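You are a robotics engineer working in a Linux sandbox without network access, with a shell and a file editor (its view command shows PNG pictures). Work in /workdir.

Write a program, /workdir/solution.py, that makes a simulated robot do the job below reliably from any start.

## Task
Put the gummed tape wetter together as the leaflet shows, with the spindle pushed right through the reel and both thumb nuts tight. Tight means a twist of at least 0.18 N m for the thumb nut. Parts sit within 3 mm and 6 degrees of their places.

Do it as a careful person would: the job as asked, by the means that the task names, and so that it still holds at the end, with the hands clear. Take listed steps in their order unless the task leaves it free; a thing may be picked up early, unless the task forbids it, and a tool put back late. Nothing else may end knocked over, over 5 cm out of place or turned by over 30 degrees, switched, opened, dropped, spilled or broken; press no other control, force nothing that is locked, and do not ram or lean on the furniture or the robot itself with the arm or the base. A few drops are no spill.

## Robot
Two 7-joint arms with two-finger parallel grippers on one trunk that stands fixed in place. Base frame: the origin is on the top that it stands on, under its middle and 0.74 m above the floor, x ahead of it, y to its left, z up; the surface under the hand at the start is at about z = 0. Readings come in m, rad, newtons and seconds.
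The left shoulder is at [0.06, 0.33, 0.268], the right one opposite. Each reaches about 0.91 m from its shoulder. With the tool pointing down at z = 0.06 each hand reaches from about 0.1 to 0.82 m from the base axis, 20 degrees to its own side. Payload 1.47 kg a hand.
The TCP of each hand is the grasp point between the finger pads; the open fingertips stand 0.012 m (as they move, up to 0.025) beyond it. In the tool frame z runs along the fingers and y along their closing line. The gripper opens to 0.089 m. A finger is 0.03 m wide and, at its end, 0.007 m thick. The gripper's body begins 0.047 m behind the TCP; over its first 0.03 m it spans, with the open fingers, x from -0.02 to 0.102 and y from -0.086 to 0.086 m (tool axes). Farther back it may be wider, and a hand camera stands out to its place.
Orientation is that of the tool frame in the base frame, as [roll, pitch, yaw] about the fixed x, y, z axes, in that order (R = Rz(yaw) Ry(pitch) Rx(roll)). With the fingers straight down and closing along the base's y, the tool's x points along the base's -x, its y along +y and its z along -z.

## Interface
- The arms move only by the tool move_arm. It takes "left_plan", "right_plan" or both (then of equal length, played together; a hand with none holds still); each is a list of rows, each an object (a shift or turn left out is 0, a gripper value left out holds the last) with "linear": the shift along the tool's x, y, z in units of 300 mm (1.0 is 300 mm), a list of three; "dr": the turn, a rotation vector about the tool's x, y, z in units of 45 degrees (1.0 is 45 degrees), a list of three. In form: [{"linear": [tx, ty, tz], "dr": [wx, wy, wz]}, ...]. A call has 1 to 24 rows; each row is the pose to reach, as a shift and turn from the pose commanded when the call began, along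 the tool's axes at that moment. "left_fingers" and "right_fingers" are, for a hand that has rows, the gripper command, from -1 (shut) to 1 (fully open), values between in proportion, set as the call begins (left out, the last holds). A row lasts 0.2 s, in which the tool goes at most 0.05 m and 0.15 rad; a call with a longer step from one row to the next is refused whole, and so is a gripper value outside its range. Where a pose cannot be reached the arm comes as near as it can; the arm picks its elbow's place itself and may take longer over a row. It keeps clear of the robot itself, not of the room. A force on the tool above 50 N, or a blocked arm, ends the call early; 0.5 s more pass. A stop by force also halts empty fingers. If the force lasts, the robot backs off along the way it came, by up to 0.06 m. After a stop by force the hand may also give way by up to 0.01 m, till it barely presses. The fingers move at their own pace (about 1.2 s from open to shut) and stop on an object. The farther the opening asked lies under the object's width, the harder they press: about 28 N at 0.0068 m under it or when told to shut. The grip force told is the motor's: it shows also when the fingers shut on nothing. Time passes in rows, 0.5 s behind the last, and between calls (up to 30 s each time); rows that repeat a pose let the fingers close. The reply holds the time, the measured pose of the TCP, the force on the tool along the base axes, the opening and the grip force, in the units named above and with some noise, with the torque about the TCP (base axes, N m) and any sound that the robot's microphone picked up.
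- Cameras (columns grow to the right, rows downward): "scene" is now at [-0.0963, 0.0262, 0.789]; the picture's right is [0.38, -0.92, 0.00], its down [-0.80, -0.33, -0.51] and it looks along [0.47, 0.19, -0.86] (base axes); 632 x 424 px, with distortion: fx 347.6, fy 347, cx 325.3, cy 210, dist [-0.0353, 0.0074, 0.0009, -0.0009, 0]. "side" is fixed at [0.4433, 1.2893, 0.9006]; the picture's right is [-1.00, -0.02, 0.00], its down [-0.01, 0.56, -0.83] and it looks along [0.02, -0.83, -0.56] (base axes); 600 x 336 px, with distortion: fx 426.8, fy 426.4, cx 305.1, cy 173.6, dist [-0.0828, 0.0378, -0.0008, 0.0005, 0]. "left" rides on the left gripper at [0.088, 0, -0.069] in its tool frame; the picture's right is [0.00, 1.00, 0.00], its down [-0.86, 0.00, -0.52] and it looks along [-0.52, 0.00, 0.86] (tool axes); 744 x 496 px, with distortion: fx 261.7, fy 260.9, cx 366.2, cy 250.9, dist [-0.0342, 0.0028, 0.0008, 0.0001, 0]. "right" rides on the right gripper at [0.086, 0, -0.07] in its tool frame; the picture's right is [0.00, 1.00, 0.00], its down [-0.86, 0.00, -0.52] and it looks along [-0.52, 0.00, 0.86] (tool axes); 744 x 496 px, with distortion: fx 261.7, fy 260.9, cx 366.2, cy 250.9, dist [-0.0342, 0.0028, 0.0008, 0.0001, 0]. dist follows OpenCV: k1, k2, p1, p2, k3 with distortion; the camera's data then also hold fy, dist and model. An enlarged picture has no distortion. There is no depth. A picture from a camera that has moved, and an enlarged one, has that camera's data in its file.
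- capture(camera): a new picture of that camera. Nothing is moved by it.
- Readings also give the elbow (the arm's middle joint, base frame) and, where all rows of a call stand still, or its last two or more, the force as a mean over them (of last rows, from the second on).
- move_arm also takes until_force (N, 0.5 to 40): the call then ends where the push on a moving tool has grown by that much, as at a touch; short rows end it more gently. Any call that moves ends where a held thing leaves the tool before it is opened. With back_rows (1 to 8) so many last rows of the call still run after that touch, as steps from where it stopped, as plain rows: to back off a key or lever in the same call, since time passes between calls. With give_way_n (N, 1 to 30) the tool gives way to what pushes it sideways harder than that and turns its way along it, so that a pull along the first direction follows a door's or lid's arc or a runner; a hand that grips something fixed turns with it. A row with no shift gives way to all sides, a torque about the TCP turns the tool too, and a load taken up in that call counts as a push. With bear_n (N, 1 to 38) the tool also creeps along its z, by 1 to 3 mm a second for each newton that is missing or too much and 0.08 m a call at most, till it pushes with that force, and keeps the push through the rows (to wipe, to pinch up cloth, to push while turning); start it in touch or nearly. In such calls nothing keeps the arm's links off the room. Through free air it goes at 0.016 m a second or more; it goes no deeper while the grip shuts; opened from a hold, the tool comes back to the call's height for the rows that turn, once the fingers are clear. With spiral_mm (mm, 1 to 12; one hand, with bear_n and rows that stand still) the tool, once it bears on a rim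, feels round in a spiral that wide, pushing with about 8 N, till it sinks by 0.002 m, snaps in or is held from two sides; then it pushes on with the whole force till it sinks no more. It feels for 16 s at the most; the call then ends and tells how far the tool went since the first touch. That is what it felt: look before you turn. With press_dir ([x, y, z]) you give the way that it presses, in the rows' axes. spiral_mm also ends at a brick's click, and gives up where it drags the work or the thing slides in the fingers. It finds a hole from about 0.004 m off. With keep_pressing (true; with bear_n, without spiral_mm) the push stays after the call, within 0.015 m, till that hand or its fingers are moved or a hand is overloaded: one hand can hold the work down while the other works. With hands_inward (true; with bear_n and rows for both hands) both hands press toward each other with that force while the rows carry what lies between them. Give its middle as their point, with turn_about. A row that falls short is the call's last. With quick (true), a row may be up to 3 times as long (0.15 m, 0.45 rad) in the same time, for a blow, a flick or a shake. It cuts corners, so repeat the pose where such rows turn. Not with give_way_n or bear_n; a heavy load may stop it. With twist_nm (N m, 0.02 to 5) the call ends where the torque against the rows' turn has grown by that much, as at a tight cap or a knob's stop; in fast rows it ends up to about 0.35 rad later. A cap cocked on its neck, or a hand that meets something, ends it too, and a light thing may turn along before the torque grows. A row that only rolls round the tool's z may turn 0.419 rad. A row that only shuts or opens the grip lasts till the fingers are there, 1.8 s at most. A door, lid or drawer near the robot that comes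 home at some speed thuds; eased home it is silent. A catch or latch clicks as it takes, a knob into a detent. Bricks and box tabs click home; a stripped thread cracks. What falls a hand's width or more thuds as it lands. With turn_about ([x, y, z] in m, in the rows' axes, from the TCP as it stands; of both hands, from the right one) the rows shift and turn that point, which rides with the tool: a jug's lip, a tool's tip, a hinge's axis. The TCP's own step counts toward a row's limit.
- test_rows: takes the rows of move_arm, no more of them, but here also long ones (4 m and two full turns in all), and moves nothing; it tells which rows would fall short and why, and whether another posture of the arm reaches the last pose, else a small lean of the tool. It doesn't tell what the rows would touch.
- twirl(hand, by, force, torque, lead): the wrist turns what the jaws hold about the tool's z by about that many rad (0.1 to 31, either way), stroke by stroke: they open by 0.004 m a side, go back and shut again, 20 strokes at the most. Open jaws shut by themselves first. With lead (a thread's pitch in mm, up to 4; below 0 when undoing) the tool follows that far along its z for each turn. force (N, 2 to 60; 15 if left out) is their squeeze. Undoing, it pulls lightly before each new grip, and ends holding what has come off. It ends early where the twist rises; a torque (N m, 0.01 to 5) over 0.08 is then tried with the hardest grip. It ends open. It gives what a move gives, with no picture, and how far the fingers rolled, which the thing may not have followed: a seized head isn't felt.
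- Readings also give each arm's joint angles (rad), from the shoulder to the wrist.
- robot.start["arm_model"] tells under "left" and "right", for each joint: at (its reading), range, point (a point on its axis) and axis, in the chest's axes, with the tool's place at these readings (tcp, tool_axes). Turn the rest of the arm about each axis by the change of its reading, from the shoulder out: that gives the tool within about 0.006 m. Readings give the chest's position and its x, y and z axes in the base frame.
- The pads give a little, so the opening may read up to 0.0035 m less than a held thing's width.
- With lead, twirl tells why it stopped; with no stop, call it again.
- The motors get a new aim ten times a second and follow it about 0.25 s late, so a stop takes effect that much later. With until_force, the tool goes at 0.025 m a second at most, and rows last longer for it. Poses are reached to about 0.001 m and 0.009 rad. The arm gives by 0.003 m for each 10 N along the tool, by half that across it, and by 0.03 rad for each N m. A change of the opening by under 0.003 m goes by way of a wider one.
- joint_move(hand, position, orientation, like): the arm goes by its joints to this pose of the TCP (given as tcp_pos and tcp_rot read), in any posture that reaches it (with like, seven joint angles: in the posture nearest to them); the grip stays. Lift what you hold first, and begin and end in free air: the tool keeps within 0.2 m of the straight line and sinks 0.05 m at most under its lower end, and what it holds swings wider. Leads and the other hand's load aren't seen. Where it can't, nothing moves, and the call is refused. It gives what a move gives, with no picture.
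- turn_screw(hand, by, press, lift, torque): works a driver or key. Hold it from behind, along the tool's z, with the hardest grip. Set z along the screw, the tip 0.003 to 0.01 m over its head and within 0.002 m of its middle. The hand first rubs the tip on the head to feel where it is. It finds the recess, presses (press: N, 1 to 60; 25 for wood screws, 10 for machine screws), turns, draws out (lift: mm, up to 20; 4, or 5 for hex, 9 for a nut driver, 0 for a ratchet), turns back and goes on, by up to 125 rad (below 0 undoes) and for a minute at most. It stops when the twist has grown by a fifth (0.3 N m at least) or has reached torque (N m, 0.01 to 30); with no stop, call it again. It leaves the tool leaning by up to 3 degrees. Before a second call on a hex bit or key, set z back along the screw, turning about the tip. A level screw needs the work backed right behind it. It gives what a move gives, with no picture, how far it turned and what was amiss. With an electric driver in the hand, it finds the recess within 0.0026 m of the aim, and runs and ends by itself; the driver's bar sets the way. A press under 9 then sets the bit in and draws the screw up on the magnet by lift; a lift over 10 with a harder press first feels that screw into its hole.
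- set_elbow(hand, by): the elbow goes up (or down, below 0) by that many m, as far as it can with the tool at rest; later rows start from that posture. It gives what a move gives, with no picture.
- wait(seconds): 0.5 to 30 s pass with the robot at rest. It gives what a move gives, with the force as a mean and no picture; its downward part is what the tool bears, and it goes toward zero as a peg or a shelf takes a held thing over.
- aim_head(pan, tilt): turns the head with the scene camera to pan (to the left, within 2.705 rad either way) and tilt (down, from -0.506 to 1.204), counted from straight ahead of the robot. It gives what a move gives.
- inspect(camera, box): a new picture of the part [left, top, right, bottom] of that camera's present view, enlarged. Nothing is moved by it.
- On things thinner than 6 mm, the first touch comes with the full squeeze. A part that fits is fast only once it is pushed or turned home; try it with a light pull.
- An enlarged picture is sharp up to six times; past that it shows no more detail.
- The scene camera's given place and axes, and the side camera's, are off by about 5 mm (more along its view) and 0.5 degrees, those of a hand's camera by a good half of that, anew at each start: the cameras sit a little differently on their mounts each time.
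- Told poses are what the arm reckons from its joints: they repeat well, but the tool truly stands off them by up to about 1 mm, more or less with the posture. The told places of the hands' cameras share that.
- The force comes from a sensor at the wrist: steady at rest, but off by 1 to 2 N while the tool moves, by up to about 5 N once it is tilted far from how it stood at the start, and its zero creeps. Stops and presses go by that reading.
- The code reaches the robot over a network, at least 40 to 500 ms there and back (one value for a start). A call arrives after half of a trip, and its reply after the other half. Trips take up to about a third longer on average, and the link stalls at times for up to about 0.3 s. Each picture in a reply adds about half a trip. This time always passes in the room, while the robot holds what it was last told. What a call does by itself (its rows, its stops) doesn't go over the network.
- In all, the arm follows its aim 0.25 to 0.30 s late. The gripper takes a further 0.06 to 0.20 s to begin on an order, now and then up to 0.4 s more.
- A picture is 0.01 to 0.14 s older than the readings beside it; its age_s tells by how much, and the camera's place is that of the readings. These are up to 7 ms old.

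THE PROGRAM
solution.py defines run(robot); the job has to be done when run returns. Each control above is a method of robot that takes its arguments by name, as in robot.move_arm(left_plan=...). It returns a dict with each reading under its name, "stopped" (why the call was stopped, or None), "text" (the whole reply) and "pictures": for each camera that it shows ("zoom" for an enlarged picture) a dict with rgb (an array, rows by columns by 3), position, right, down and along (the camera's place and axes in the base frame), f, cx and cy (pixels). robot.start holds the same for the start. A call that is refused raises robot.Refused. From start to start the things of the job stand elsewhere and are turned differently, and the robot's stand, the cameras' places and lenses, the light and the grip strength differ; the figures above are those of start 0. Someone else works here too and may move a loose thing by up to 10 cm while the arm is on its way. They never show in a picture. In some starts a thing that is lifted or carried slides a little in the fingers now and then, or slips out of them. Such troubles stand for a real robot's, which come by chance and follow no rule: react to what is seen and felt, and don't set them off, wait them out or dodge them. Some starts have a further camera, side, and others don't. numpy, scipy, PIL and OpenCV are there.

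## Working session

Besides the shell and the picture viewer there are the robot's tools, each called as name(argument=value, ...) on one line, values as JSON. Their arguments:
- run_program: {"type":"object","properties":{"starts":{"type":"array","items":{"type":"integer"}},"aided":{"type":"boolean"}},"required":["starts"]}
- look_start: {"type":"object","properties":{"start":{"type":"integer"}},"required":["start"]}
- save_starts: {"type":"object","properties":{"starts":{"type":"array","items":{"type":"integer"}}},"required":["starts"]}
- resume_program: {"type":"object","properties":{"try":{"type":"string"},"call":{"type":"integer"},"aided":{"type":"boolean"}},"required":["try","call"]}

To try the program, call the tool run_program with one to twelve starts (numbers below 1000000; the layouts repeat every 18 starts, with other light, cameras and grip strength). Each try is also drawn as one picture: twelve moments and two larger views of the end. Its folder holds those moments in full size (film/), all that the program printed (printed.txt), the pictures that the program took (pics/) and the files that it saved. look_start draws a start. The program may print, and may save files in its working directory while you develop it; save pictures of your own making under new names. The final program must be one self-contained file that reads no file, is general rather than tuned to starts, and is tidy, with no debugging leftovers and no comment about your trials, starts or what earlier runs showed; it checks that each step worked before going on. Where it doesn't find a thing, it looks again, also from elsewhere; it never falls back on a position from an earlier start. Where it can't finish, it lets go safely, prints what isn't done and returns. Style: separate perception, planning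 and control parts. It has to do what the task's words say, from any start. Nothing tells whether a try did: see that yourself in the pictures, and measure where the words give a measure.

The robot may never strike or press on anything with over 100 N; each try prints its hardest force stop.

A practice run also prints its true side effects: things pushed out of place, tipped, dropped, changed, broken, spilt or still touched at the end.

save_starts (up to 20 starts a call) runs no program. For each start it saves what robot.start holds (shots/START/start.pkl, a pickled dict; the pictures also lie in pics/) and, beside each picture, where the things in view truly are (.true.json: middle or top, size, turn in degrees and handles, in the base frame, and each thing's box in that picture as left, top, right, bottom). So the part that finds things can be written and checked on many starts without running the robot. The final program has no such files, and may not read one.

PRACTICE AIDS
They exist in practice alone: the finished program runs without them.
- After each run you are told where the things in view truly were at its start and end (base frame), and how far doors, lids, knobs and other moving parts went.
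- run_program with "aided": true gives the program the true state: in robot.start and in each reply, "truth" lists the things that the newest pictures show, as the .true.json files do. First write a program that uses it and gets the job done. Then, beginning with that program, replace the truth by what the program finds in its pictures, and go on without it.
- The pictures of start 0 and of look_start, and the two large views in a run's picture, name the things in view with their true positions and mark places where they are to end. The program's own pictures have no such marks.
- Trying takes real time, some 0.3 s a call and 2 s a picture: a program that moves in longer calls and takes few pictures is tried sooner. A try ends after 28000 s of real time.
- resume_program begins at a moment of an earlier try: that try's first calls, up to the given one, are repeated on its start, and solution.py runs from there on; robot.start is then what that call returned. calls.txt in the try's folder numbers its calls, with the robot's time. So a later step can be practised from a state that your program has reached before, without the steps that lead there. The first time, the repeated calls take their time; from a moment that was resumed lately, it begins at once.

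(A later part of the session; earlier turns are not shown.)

```bash
cd /workdir; cat dev/lib.py dev/truth.py dev/t2.py dev/x_base.py dev/mont.py; cat tmp/layouts.txt | head -60
```

```text
"""dev: load the sources as one module namespace, plus drawing helpers"""
import glob,json,os,sys,pickle,time
_here=os.path.dirname(os.path.abspath(__file__))
exec(compile(''.join(open(f).read() for f in sorted(glob.glob(_here+'/../src/*.py'))),'all_src','exec'))
def rawpic(path):
    path=path[:-4] if path.endswith('.png') else path
    c=json.load(open(path+'.json')); c['rgb']=cv2.imread(path+'.png')[:,:,::-1].copy(); return c
def draw(pic,items,others=(),gamma=.75):
    im=(255*(pic.rgb[:,:,::-1]/255.)**gamma).astype(np.uint8).copy()
    for (shape,place),col in zip(items,[(0,255,0),(255,0,255),(0,255,255),(255,255,0)]*9):
        P,_=visible_edges(shape,place,pic,others,max(.7e-3,4*norm(place[:3,3]-pic.eye)/pic.focal[0]))
        for u in pic.project(apply(place,P))[0]: cv2.circle(im,(int(u[0]*16),int(u[1]*16)),14,col,-1,cv2.LINE_AA,4)
    return im
def sheet(ims,path,cols=3,w=620):
    h=int(w*2/3); ims=[cv2.resize(i,(w,h),interpolation=cv2.INTER_AREA) for i in ims]
    cols=min(cols,len(ims))
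    while len(ims)%cols: ims.append(ims[0]*0)
    cv2.imwrite(path,np.vstack([np.hstack(ims[i:i+cols]) for i in range(0,len(ims),cols)]))
from lib import *
np.set_printoptions(precision=3,suppress=True,linewidth=170)
NAMES={'tape wetter frame':FRAME,'leaflet':LEAFLET,'gummed tape reel':REEL,'reel spindle':SPINDLE,'water trough':TROUGH,'wetting roller':WETTING,'pressure roller':PRESSURE,'guide roller':GUIDE,'tear bar':BAR,'thumb nut':NUT}
def layout(i):
    th={}
    for f in sorted(glob.glob(f'/workdir/shots/{i}/pics/*.true.json')):
        for t in json.load(open(f))['things']: th[(t['name'],tuple(t['centre']))]=t
    return list(th.values())
def truth_place(t):
    k=NAMES.get(t['name']); c=list(t['centre'])
    if k in (FRAME,LEAFLET) or k is None: c[2]=0
    p=pose(c,Z*t['yaw']*DEG)
    if k is SPINDLE and c[2]>0.014: p=p@turned(X,t['tilt']*DEG)
    return p
def start_of(i): return pickle.load(open(f'/workdir/shots/{i}/start.pkl','rb'))
def room_of(i):
    s=start_of(i); room=Room({h:Arm(s['arm_model'][h],pose(s['chest position'])) for h in HANDS})
    for t in layout(i):
        if t['name'] in NAMES: room.things.append(Thing(NAMES[t['name']],truth_place(t)))
    L=room.find(LEAFLET)[0].place; room.walls=np.array([[*L[:2,1],L[:2,1]@L[:2,3]+.12]])
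    return room
from truth import *
for i in map(int,sys.argv[1:]):
    room=room_of(i); F=room.find(FRAME)[0].place; print('--',i); t0=time.time()
    for kind,st in STEPS:
        th=[t for t in room.find(kind) if t.seat is None][0]; out=[]
        for hand in HANDS:
            best=None
            for pitch in kind.pitches:
                al=kind.alike(); res=[]
                for short in (0,kind.shallow):
                    H=kind.hold(pitch,short)
                    w=[th.place@a@H for a,_ in al]
                    a=stances(room,hand,w,[x@pose((0,0,-.09)) for x in w],kind.width+.014,[th],swivels=(0,-.7,.7,-1.4,1.4))
                    if a: break
                if not a: continue
                w=[F@st@x@H for x,_ in al]
                b=stances(room,hand,w,[shifted(x,(0,0,.07)) for x in w],kind.width+.008,[th]+room.find(REEL)*(kind is SPINDLE and 0))
                if not b: best=best or (99,pitch,'noseat'); continue
                a=min(a,key=lambda s:s.cost+al[s.index][1]*.15); b=min(b,key=lambda s:s.cost+al[s.index][1]*.15)
                c=a.cost+b.cost+.15*(al[a.index][1]+al[b.index][1])+.3*abs(pitch)
                if not best or c<best[0]: best=(round(float(c),1),pitch,short,al[a.index][1],round(float(a.posture[4]),1),round(float(a.cost),1),al[b.index][1])
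                if c<9: break
            out.append(best)
        if min([o[0] if o else 99 for o in out])>9 or len(sys.argv)<3: print(f'{kind.name:16}',th.place[:2,3],out)
        th.seat=st; th.place=F@st
    print(round(time.time()-t0,1),'s')
import numpy as np, cv2
from scipy.spatial.transform import Rotation as Rot
def R_of(rpy): return Rot.from_euler('xyz',rpy).as_matrix()
def rpy_of(R): return Rot.from_matrix(R).as_euler('xyz').tolist()
def Rz(a): return Rot.from_rotvec([0,0,a]).as_matrix()
def Rv(v): return Rot.from_rotvec(v).as_matrix()
DOWN=np.diag([-1.,1,-1])
CAM_P=np.array([0.087,0,-0.07])
CAM_R=np.array([[0,1,0],[-0.8557,0,-0.5176],[-0.5176,0,0.8557]]).T
class Bot:
    def __init__(s,robot):
        s.r=robot; s.last=robot.start
    def pose(s,h): return np.array(s.last[h+'_tcp_pos']),R_of(s.last[h+'_tcp_rot'])
    def call(s,name,**k):
        r=getattr(s.r,name)(**k)
        if 'left_tcp_pos' in r: s.last=r
        return r
    def move(s,h,p,R=None,step=0.045,rstep=0.14,fingers=None,**kw):
        p0,R0=s.pose(h)
        if R is None: R=R0
        d=R0.T@(np.array(p)-p0); w=Rot.from_matrix(R0.T@R).as_rotvec()
        n=int(max(1,np.ceil(np.linalg.norm(d)/step),np.ceil(np.linalg.norm(w)/rstep)))
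        m=min(n,24)
        rows=[{"linear":(d*(i+1)/n/0.3).tolist(),"dr":(w*(i+1)/n/(np.pi/4)).tolist()} for i in range(m)]
        k={h+'_plan':rows}; k.update(kw)
        if fingers is not None: k[h+'_fingers']=fingers
        r=s.call('move_arm',**k)
        if r['stopped']: print('STOP',r['stopped'])
        if n>m and not r['stopped']: return s.move(h,p,R,step,rstep,**kw)
        return r
    def zoom_at(s,cam,P,half,pic):
        u=project(pic,np.array([P],float))[0]
        H,W=pic['rgb'].shape[:2]
        hw=half; hh=half*H/W
        x=np.clip(u[0],hw,W-hw); y=np.clip(u[1],hh,H-hh)
        return s.r.inspect(camera=cam,box=[int(x-hw),int(y-hh),int(x+hw),int(y+hh)])
def project(c,P):
    Q=(np.asarray(P,float)-c['position'])@np.array([c['right'],c['down'],c['along']]).T
    x=Q[...,0]/Q[...,2]; y=Q[...,1]/Q[...,2]
    if 'dist' in c:
        k1,k2,p1,p2,k3=c['dist']; r2=x*x+y*y; g=1+k1*r2+k2*r2*r2+k3*r2**3
        x,y=x*g+2*p1*x*y+p2*(r2+2*x*x),y*g+p1*(r2+2*y*y)+2*p2*x*y
    return np.stack([c['f']*x+c['cx'],c.get('fy',c['f'])*y+c['cy']],-1)
import sys,cv2,numpy as np
# mont.py out cols [-r] [-s scale] files
a=sys.argv[1:]; out=a.pop(0); cols=int(a.pop(0)); rot=False; sc=1; gam=1
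while a[0].startswith('-'):
    o=a.pop(0)
    if o=='-r': rot=True
    if o=='-s': sc=float(a.pop(0))
    if o=='-g': gam=float(a.pop(0))
ims=[cv2.imread(f) for f in a]
if rot: ims=[cv2.rotate(i,cv2.ROTATE_180) for i in ims]
H,W=ims[0].shape[:2]; H=int(H*sc); W=int(W*sc)
ims=[cv2.resize(i,(W,H),interpolation=cv2.INTER_AREA if sc<1 else cv2.INTER_CUBIC) for i in ims]
if gam!=1: ims=[(255*(i/255.)**gam).astype(np.uint8) for i in ims]
for i,f in zip(ims,a): cv2.putText(i,f.split('/')[-1][:-4],(4,14),0,0.45,(0,255,255),1)
while len(ims)%cols: ims.append(np.zeros_like(ims[0]))
cv2.imwrite(out,np.vstack([np.hstack(ims[i:i+cols]) for i in range(0,len(ims),cols)]))
--- 0 [0.3329, 0.3218, 0.3613] [0.4623, -0.0193, 0.3726] [0.391, 1.04] [-0.0001, 0.0, 0.268] ['scene', 'right', 'left', 'side']
   guide roller [0.081, -0.115, 0.031] [0.018, 0.068, 0.018] -144.0 6
   guide roller [0.174, -0.048, 0.031] [0.018, 0.068, 0.018] -144.0 6
   gummed tape reel [0.72, 0.432, 0.068] [0.12, 0.016, 0.12] -161.0 1
   leaflet [0.627, -0.017, 0.133] [0.42, 0.193, 0.265] -135.0 0
   pressure roller [0.235, 0.05, 0.012] [0.024, 0.068, 0.024] 72.0 0
   reel spindle [0.684, 0.348, 0.016] [0.025, 0.092, 0.025] 25.0 5
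   tape wetter frame [0.51, 0.117, 0.048] [0.35, 0.1, 0.096] -131.0 0
   tear bar [0.325, 0.235, 0.005] [0.024, 0.09, 0.009] 72.0 0
   thumb nut [0.18, 0.188, 0.008] [0.026, 0.026, 0.015] -148.0 0
   thumb nut [0.249, 0.314, 0.008] [0.026, 0.026, 0.015] -43.0 0
   water trough [0.48, 0.301, 0.011] [0.056, 0.045, 0.022] -4.0 0
   wetting roller [0.375, -0.138, 0.02] [0.04, 0.068, 0.04] 148.0 0
--- 1 [0.3912, 0.4354, 0.3262] [0.3899, 0.0348, 0.3181] [0.218, 1.105] [-0.0, -0.0001, 0.268] ['scene', 'right', 'left', 'side']
   guide roller [0.145, -0.119, 0.031] [0.018, 0.068, 0.018] -139.0 6
   guide roller [0.231, -0.043, 0.031] [0.018, 0.068, 0.018] -139.0 6
   gummed tape reel [0.56, 0.356, 0.068] [0.12, 0.016, 0.12] -141.0 1
   leaflet [0.567, 0.018, 0.133] [0.42, 0.193, 0.265] -139.0 0
   pressure roller [0.034, -0.178, 0.012] [0.024, 0.068, 0.024] -121.0 0
   reel holder [0.54, 0.34, 0.02] [0.19, 0.11, 0.04] -141.0 0
   reel spindle [0.394, 0.46, 0.013] [0.025, 0.092, 0.025] 127.0 137
   roller rack [0.215, -0.058, 0.018] [0.225, 0.07, 0.036] -139.0 0
   tape wetter frame [0.32, 0.225, 0.048] [0.35, 0.1, 0.096] 134.0 0
   tear bar [0.252, 0.112, 0.005] [0.024, 0.09, 0.009] -12.0 0
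   thumb nut [0.048, 0.113, 0.008] [0.026, 0.026, 0.015] -31.0 0
   thumb nut [0.123, -0.023, 0.008] [0.026, 0.026, 0.015] 171.0 0
   water trough [0.325, 0.393, 0.011] [0.056, 0.045, 0.022] -55.0 0
   wetting roller [0.159, 0.195, 0.02] [0.04, 0.068, 0.04] -35.0 0
--- 2 [0.396, 0.2399, 0.3294] [0.385, -0.0732, 0.3218] [0.283, 1.108] [-0.0002, 0.0001, 0.268] ['scene', 'right', 'left', 'side']
   guide roller [0.083, -0.101, 0.031] [0.018, 0.068, 0.018] -128.0 6
   guide roller [0.154, -0.011, 0.031] [0.018, 0.068, 0.018] -128.0 6
   gummed tape reel [0.629, 0.45, 0.068] [0.12, 0.016, 0.12] -154.0 1
   leaflet [0.572, -0.005, 0.133] [0.42, 0.193, 0.265] -135.0 0
   pressure roller [0.035, -0.168, 0.012] [0.024, 0.068, 0.024] -37.0 0
   reel holder [0.606, 0.439, 0.02] [0.19, 0.11, 0.04] -154.0 0
   reel spindle [0.703, 0.336, 0.013] [0.025, 0.092, 0.025] -56.0 0
   roller rack [0.141, -0.028, 0.018] [0.225, 0.07, 0.036] -128.0 0
   tape wetter frame [0.387, 0.043, 0.048] [0.35, 0.1, 0.096] -134.0 0
   tear bar [0.193, -0.136, 0.005] [0.024, 0.09, 0.009] -106.0 0
   thumb nut [0.232, 0.129, 0.008] [0.026, 0.026, 0.015] 7.0 0
   thumb nut [0.285, 0.105, 0.008] [0.026, 0.026, 0.015] 30.0 0
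   water trough [0.329, 0.244, 0.011] [0.056, 0.045, 0.022] -19.0 0
   wetting roller [0.192, 0.256, 0.02] [0.04, 0.068, 0.04] -59.0 0
--- 3 [0.3192, -0.0257, 0.3806] [0.3895, -0.5091, 0.3037] [-0.347, 1.037] [-0.0, -0.0001, 0.2679] ['scene', 'right', 'left', 'side']
   guide roller [0.559, -0.421, 0.031] [0.018, 0.068, 0.018] -70.0 6
   guide roller [0.599, -0.529, 0.031] [0.018, 0.068, 0.018] -70.0 6
   gummed tape reel [0.147, 0.115, 0.068] [0.12, 0.016, 0.12] -33.0 1
   leaflet [0.556, 0.023, 0.133] [0.42, 0.193, 0.265] -47.0 0
   pressure roller [0.746, -0.425, 0.012] [0.024, 0.068, 0.024] 98.0 0
   reel holder [0.169, 0.101, 0.02] [0.19, 0.11, 0.04] -33.0 0
   reel spindle [0.061, -0.085, 0.013] [0.025, 0.092, 0.025] -74.0 0
   roller rack [0.567, -0.441, 0.018] [0.225, 0.07, 0.036] -70.0 0
   tape wetter frame [0.317, -0.174, 0.048] [0.35, 0.1, 0.096] -48.0 0
   tear bar [0.197, -0.211, 0.005] [0.024, 0.09, 0.009] 30.0 0
   thumb nut [0.326, -0.448, 0.008] [0.026, 0.026, 0.015] 30.0 0
   thumb nut [0.334, -0.372, 0.008] [0.026, 0.026, 0.015] 78.0 0
   water trough [0.38, -0.057, 0.011] [0.056, 0.045, 0.022] 32.0 0
   wetting roller [0.685, -0.602, 0.02] [0.04, 0.068, 0.04] -142.0 0
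--- 4 [0.3839, -0.0772, 0.2993] [0.4122, -0.5158, 0.3621] [-0.354, 1.072] [-0.0001, -0.0001, 0.2681] ['scene', 'right', 'left', 'side']
   guide roller [0.566, -0.446, 0.031] [0.018, 0.068, 0.018] -85.0 6
```

```bash
cd /workdir; python dev/mont.py tmp/m.png 3 -s 1 shots/{0,1,2,3,4,5,6,7,8}/pics/000_scene.png; python dev/mont.py tmp/m2.png 3 -s 1 shots/{9,10,11,12,13,14,15,16,17}/pics/000_scene.png; ls shots/0/pics; sed -n 60,300p tmp/layouts.txt | awk '/---/{print $1,$2} /frame|leaflet|holder|rack/{print}'
```

```text
000_left.json
000_left.png
000_left.true.json
000_right.json
000_right.png
000_right.true.json
000_scene.json
000_scene.png
000_scene.true.json
000_side.json
000_side.png
000_side.true.json
   leaflet [0.632, -0.071, 0.133] [0.42, 0.193, 0.265] -46.0 0
   reel holder [0.17, 0.096, 0.02] [0.19, 0.11, 0.04] -28.0 0
   roller rack [0.568, -0.468, 0.018] [0.225, 0.07, 0.036] -85.0 0
   tape wetter frame [0.392, -0.126, 0.048] [0.35, 0.1, 0.096] -40.0 0
--- 5
   leaflet [0.605, 0.012, 0.133] [0.42, 0.193, 0.265] -49.0 0
   reel holder [0.151, 0.047, 0.02] [0.19, 0.11, 0.04] -53.0 0
   roller rack [0.637, -0.425, 0.018] [0.225, 0.07, 0.036] -37.0 0
   tape wetter frame [0.457, -0.15, 0.048] [0.35, 0.1, 0.096] -38.0 0
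--- 6
   leaflet [0.521, -0.082, 0.133] [0.42, 0.193, 0.265] -38.0 0
   reel holder [0.171, 0.137, 0.02] [0.19, 0.11, 0.04] -22.0 0
   roller rack [0.594, -0.41, 0.018] [0.225, 0.07, 0.036] -45.0 0
   tape wetter frame [0.346, -0.218, 0.048] [0.35, 0.1, 0.096] -37.0 0
--- 7
   leaflet [0.611, 0.03, 0.133] [0.42, 0.193, 0.265] -136.0 0
   reel holder [0.571, 0.534, 0.02] [0.19, 0.11, 0.04] -110.0 0
   tape wetter frame [0.4, 0.202, 0.048] [0.35, 0.1, 0.096] -135.0 0
--- 8
   leaflet [0.659, -0.072, 0.133] [0.42, 0.193, 0.265] -56.0 0
   reel holder [0.212, 0.071, 0.02] [0.19, 0.11, 0.04] -45.0 0
   roller rack [0.591, -0.49, 0.018] [0.225, 0.07, 0.036] -25.0 0
   tape wetter frame [0.304, -0.275, 0.048] [0.35, 0.1, 0.096] 37.0 0
--- 9
   leaflet [0.602, -0.059, 0.133] [0.42, 0.193, 0.265] -135.0 0
   tape wetter frame [0.364, 0.123, 0.048] [0.35, 0.1, 0.096] 43.0 0
--- 10
   leaflet [0.605, 0.028, 0.133] [0.42, 0.193, 0.265] -134.0 0
   reel holder [0.568, 0.459, 0.02] [0.19, 0.11, 0.04] -100.0 0
   roller rack [0.156, -0.028, 0.018] [0.225, 0.07, 0.036] -135.0 0
   tape wetter frame [0.43, 0.147, 0.048] [0.35, 0.1, 0.096] -132.0 0
--- 11
   leaflet [0.611, 0.018, 0.133] [0.42, 0.193, 0.265] -46.0 0
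   reel holder [0.208, 0.083, 0.02] [0.19, 0.11, 0.04] -48.0 0
   roller rack [0.608, -0.445, 0.018] [0.225, 0.07, 0.036] -56.0 0
   tape wetter frame [0.389, -0.196, 0.048] [0.35, 0.1, 0.096] -42.0 0
--- 12
   leaflet [0.579, -0.002, 0.133] [0.42, 0.193, 0.265] -135.0 0
   tape wetter frame [0.341, 0.167, 0.048] [0.35, 0.1, 0.096] -44.0 0
--- 13
   leaflet [0.628, -0.034, 0.133] [0.42, 0.193, 0.265] -135.0 0
   reel holder [0.728, 0.371, 0.02] [0.19, 0.11, 0.04] -105.0 0
   roller rack [0.187, -0.015, 0.018] [0.225, 0.07, 0.036] -131.0 0
   tape wetter frame [0.443, 0.183, 0.048] [0.35, 0.1, 0.096] -135.0 0
--- 14
   leaflet [0.574, -0.06, 0.133] [0.42, 0.193, 0.265] -131.0 0
   roller rack [0.158, -0.101, 0.018] [0.225, 0.07, 0.036] -130.0 0
   tape wetter frame [0.447, 0.113, 0.048] [0.35, 0.1, 0.096] 34.0 0
--- 15
   leaflet [0.593, 0.001, 0.133] [0.42, 0.193, 0.265] -135.0 0
   reel holder [0.713, 0.389, 0.02] [0.19, 0.11, 0.04] -146.0 0
   roller rack [0.285, -0.076, 0.018] [0.225, 0.07, 0.036] -132.0 0
   tape wetter frame [0.411, 0.223, 0.048] [0.35, 0.1, 0.096] -131.0 0
--- 16
   leaflet [0.593, -0.07, 0.133] [0.42, 0.193, 0.265] -135.0 0
   roller rack [0.336, -0.1, 0.018] [0.225, 0.07, 0.036] -133.0 0
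   tape wetter frame [0.408, 0.142, 0.048] [0.35, 0.1, 0.096] -136.0 0
--- 17
   leaflet [0.662, -0.021, 0.133] [0.42, 0.193, 0.265] -92.0 0
   reel holder [0.418, 0.312, 0.02] [0.19, 0.11, 0.04] -71.0 0
   roller rack [0.39, -0.364, 0.018] [0.225, 0.07, 0.036] -88.0 0
   tape wetter frame [0.265, 0.09, 0.048] [0.35, 0.1, 0.096] 167.0 0
```

View /workdir/tmp/m.png

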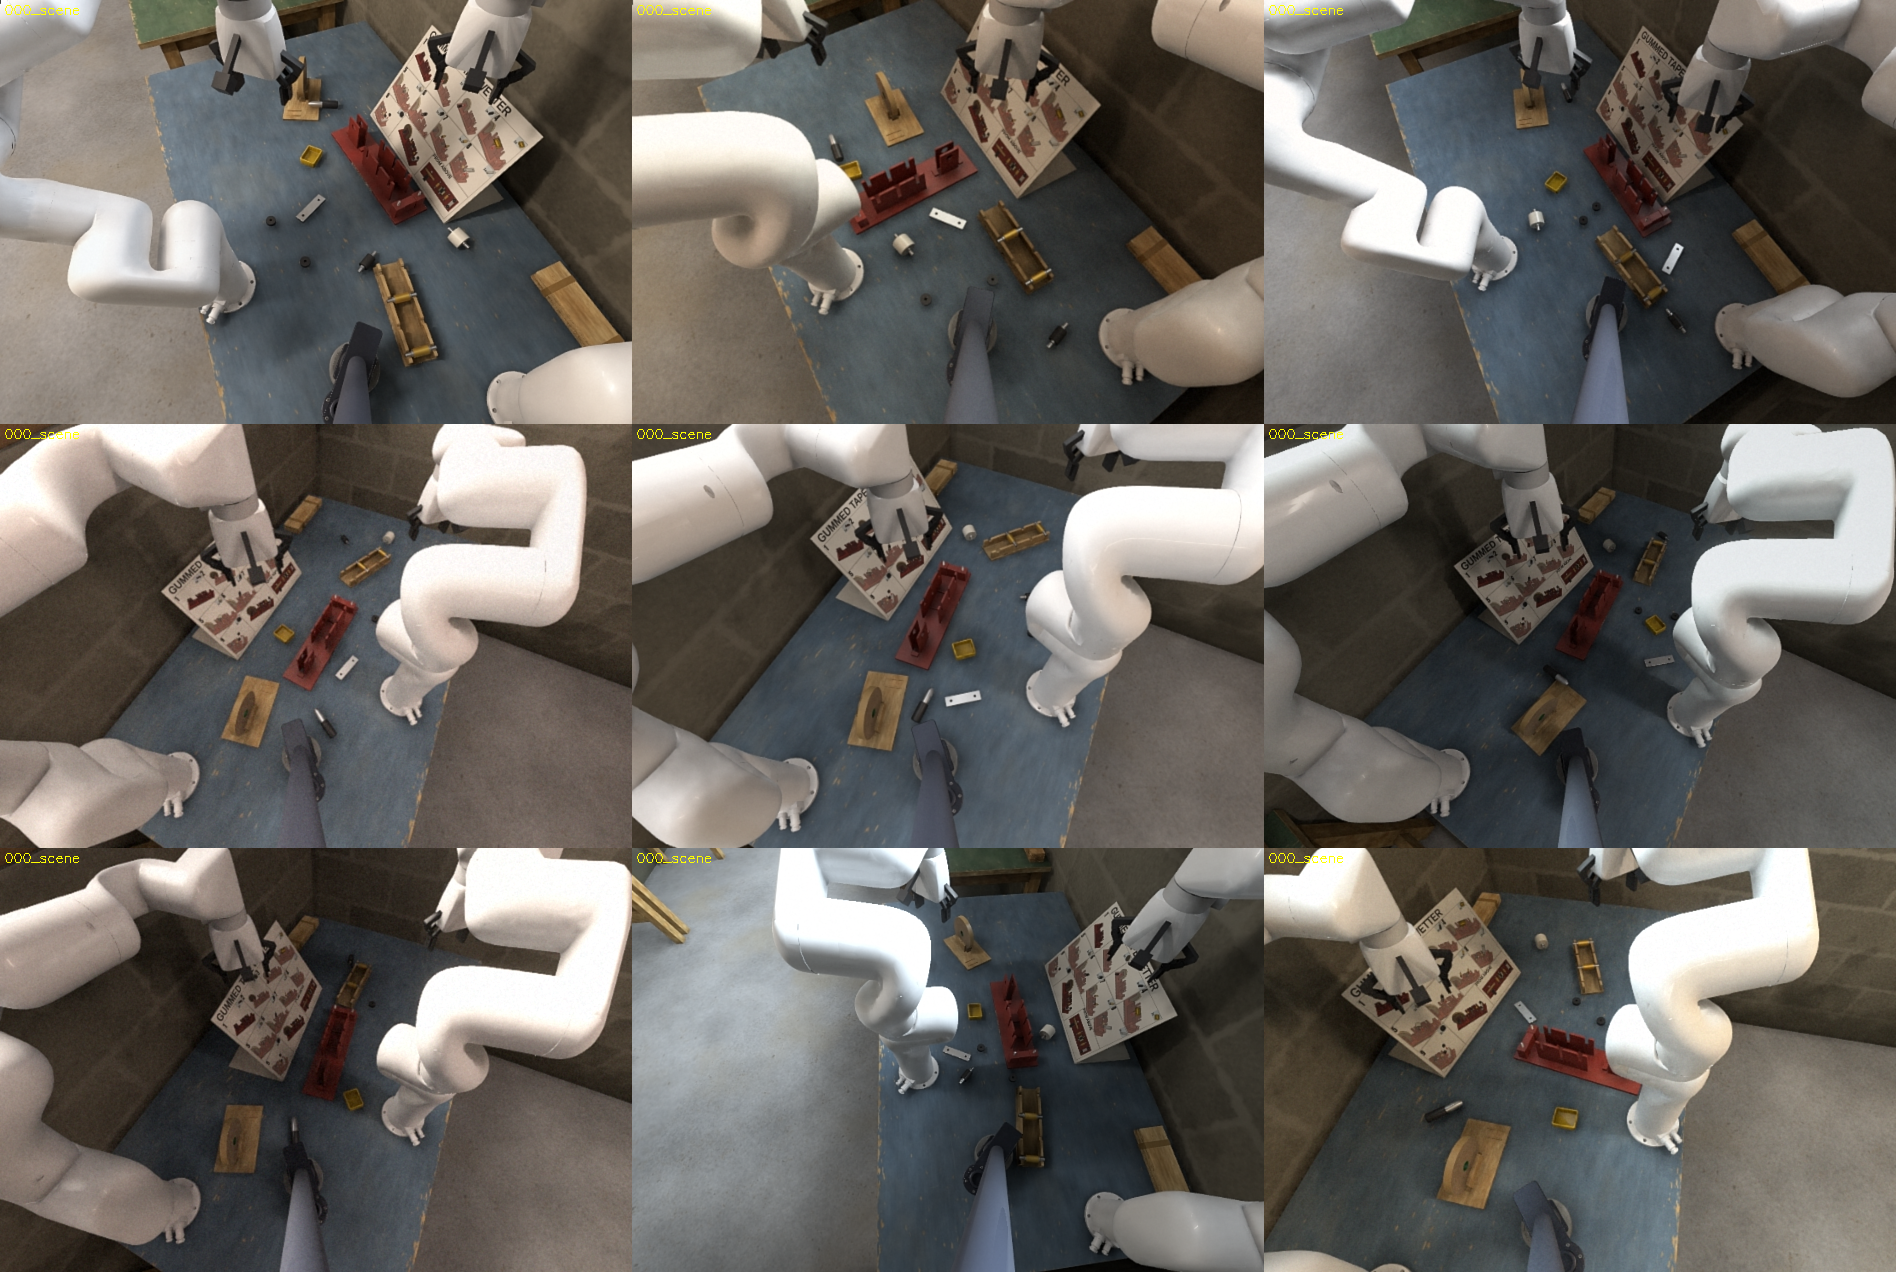

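View /workdir/tmp/m2.png

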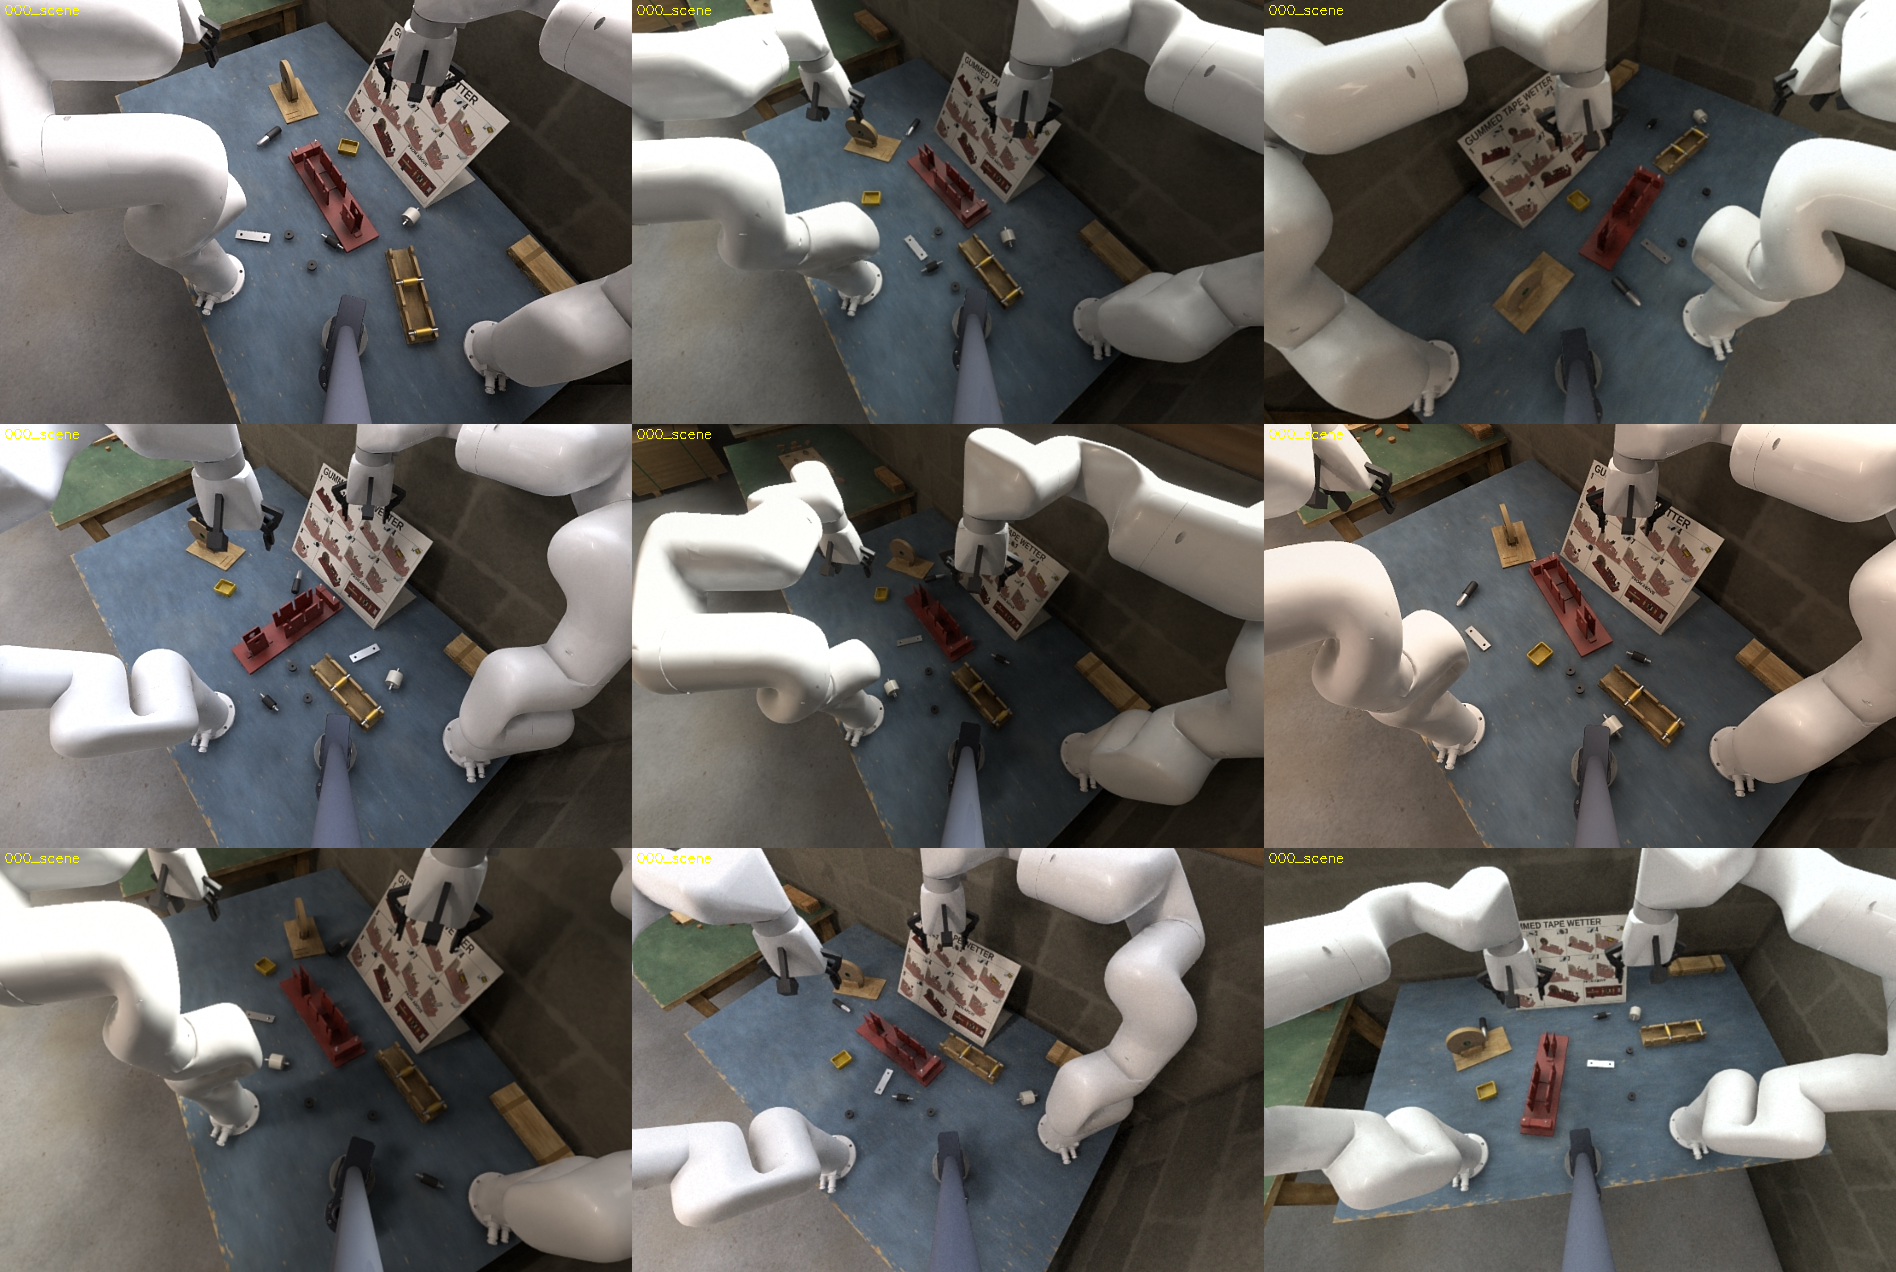

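```bash
cd /workdir; for d in runs/*; do echo $d $(ls $d/pics/*.png | wc -l); done; ls runs/002_start17/pics/*.png | head -60; cat solution.py | tail -50; cat runs/006*/printed.txt | head -30
```

```text
runs/002_start17 6
runs/003_start17 11
runs/004_start17 45
runs/005_start17 17
runs/006_start17 10
runs/002_start17/pics/000_left.png
runs/002_start17/pics/000_right.png
runs/002_start17/pics/000_scene.png
runs/002_start17/pics/000_side.png
runs/002_start17/pics/003_scene.png
runs/002_start17/pics/004_zoom.png
        k={h+'_plan':rows}; k.update(kw)
        if fingers is not None: k[h+'_fingers']=fingers
        r=s.call('move_arm',**k)
        if r['stopped']: print('STOP',r['stopped'])
        if n>m and not r['stopped']: return s.move(h,p,R,step,rstep,**kw)
        return r
    def zoom_at(s,cam,P,half,pic):
        u=project(pic,np.array([P],float))[0]
        H,W=pic['rgb'].shape[:2]
        hw=half; hh=half*H/W
        x=np.clip(u[0],hw,W-hw); y=np.clip(u[1],hh,H-hh)
        return s.r.inspect(camera=cam,box=[int(x-hw),int(y-hh),int(x+hw),int(y+hh)])
def project(c,P):
    Q=(np.asarray(P,float)-c['position'])@np.array([c['right'],c['down'],c['along']]).T
    x=Q[...,0]/Q[...,2]; y=Q[...,1]/Q[...,2]
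    if 'dist' in c:
        k1,k2,p1,p2,k3=c['dist']; r2=x*x+y*y; g=1+k1*r2+k2*r2*r2+k3*r2**3
        x,y=x*g+2*p1*x*y+p2*(r2+2*x*x),y*g+p1*(r2+2*y*y)+2*p2*x*y
    return np.stack([c['f']*x+c['cx'],c.get('fy',c['f'])*y+c['cy']],-1)
def jm(b,h,p,R,like):
    t=b.last['time']
    r=b.call('joint_move',hand=h,position=list(map(float,p)),orientation=rpy_of(R),like=like)
    print(round(r['time']-t,1),r['stopped'],np.round(b.pose(h)[0]-p,4),r[h+'_joint angles'],[l for l in r['text'].split('\n') if ':' not in l])
    return r
def run(robot):
    b=Bot(robot)
    jm(b,'right',[0.35,-0.4,0.3],Rz(np.pi/2)@DOWN,[0,0,0,1.8,0,1.5,0])
    jm(b,'left',[0.38,0.1,0.27],Rz(np.pi)@DOWN,[0.6,0,0,1.8,0,1.5,0])
    R=Rz(np.pi/2)@Rv([0,-1.03,0])@DOWN
    jm(b,'right',np.array([0.38,-0.3,0.35])-R@CAM_P,R,[0,0,0,1.8,0,1.5,0])
    pic=robot.capture(camera='right')['pictures']['right']
    b.call('move_arm',left_plan=[{}]*8,left_fingers=-0.55)
    b.zoom_at('right',[0.38,0.1,0.345],130,pic)
    jm(b,'left',[0.38,0.1,0.27],Rz(np.pi/2)@DOWN,[0.6,0,0,1.8,0,1.5,0])
    b.zoom_at('right',[0.38,0.1,0.345],130,pic)
    b.call('move_arm',left_plan=[{}]*8,left_fingers=1)
    b.zoom_at('right',[0.38,0.1,0.345],130,pic)
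    R=Rz(np.pi*0.75)@Rv([0,-0.6,0])@DOWN
    jm(b,'right',np.array([0.3,-0.25,0.35])-R@CAM_P,R,[0,0,0,1.8,0,1.5,0])
    robot.capture(camera='right')
    jm(b,'right',[0.35,-0.4,0.3],Rz(np.pi/2)@DOWN,[0,0,0,1.8,0,1.5,0])
    R=Rz(np.pi)@Rv([0,-0.6,0])@DOWN
    jm(b,'left',np.array([0.42,0.05,0.35])-R@CAM_P,R,[0.6,0,0,1.8,0,1.5,0])
    robot.capture(camera='left')
    jm(b,'left',[0.38,0.1,0.2],Rz(np.pi)@DOWN,[0.6,0,0,1.8,0,1.5,0])
    p,R=b.pose('left')
    for d in ([0.0005,0,0],[0.001,0,0],[0.001,0.0005,0],[0.001,0.0005,-0.001],[0.001,0.0005,-0.02],[0.001,0.0005,-0.02]):
        r=b.move('left',p+d,R); print(d,np.round(b.pose('left')[0]-p,4),r['left_tcp_rot'],r['time'])
        r=b.call('wait',seconds=0.5); print('   ',np.round(b.pose('left')[0]-p,4),r['left_tcp_rot'],r['left_ft_force'])
    print(r['text'])
4.5 None [-0.0002 -0.0004 -0.0003] [-1.061, -0.787, 0.576, 2.368, 0.401, 1.484, 0.899] []
4.1 None [-0.0004 -0.0004  0.0002] [0.237, -0.297, 0.346, 2.204, 0.106, 1.22, 0.531] []
1.5 None [ 0.     -0.0002 -0.0005] [-0.71, -0.536, 0.337, 2.311, 1.093, 1.826, 1.133] []
2.4 None [-0.0002  0.0002  0.0001] [1.065, -0.304, -0.393, 2.204, -0.124, 1.222, -0.843] []
1.4 None [-0.0004 -0.0003  0.0001] [-0.354, -0.78, 0.344, 2.349, 0.635, 2.0, 0.757] []
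1.7 None [ 0.0001 -0.0003  0.    ] [-1.068, -0.784, 0.581, 2.361, 0.401, 1.489, 0.899] []
2.4 None [0.0005 0.0005 0.0006] [0.932, 0.03, -0.333, 1.705, 0.354, 1.902, 0.627] []
1.9 None [-0.0005 -0.0002  0.0002] [0.29, -0.23, 0.318, 2.354, 0.084, 1.009, 0.557] []
[0.0005, 0, 0] [0.001  0.     0.0001] [-3.14, 0.0, 0.002] 27.3
    [ 0.0011 -0.0001  0.0002] [-3.14, 0.0, 0.002] [0.2, -0.1, 0.0]
[0.001, 0, 0] [ 0.0011 -0.0001  0.0002] [-3.14, 0.0, 0.002] 29.2
    [ 0.0011 -0.0001  0.0002] [-3.14, 0.0, 0.002] [0.1, -0.2, 0.1]
[0.001, 0.0005, 0] [ 0.0014  0.001  -0.0008] [-3.14, 0.0, 0.002] 31.0
    [ 0.0013  0.001  -0.0008] [-3.14, 0.0, 0.002] [0.1, 0.1, 0.1]
[0.001, 0.0005, -0.001] [-0.0001  0.0004 -0.0012] [-3.138, 0.009, 0.002] 32.8
    [ 0.0001  0.0003 -0.001 ] [-3.14, 0.009, 0.002] [0.2, 0.2, 0.0]
[0.001, 0.0005, -0.02] [ 0.0016  0.0006 -0.0195] [-3.14, 0.0, 0.002] 34.7
    [ 0.0013  0.0006 -0.0195] [-3.14, 0.0, 0.002] [0.1, 0.2, 0.1]
[0.001, 0.0005, -0.02] [ 0.0012  0.0005 -0.0206] [-3.14, 0.0, 0.002] 36.5
    [ 0.0012  0.0005 -0.0205] [-3.14, 0.0, 0.002] [0.1, 0.2, -0.2]
time: 37.6
left_tcp_pos: [0.3807, 0.1003, 0.1797]
left_tcp_rot: [-3.14, 0.0, 0.002]
left_ft_force: [0.1, 0.2, -0.2]
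left_mean force: [0.09, 0.13, -0.21]
left_ft_torque: [-0.02, 0.02, 0.01]
left_grip_width: 0.0888
left_gripper_force: 0.0
left_joint angles: [0.288, -0.201, 0.323, 2.389, 0.077, 0.944, 0.562]
left_elbow: [0.0461, 0.3171, 0.5648]
```

```bash
cd /workdir; python dev/mont.py tmp/m.png 5 -s 0.5 $(ls runs/004_start17/pics/*.png | sed -n 5,44p)
```

```text
(no output)
```

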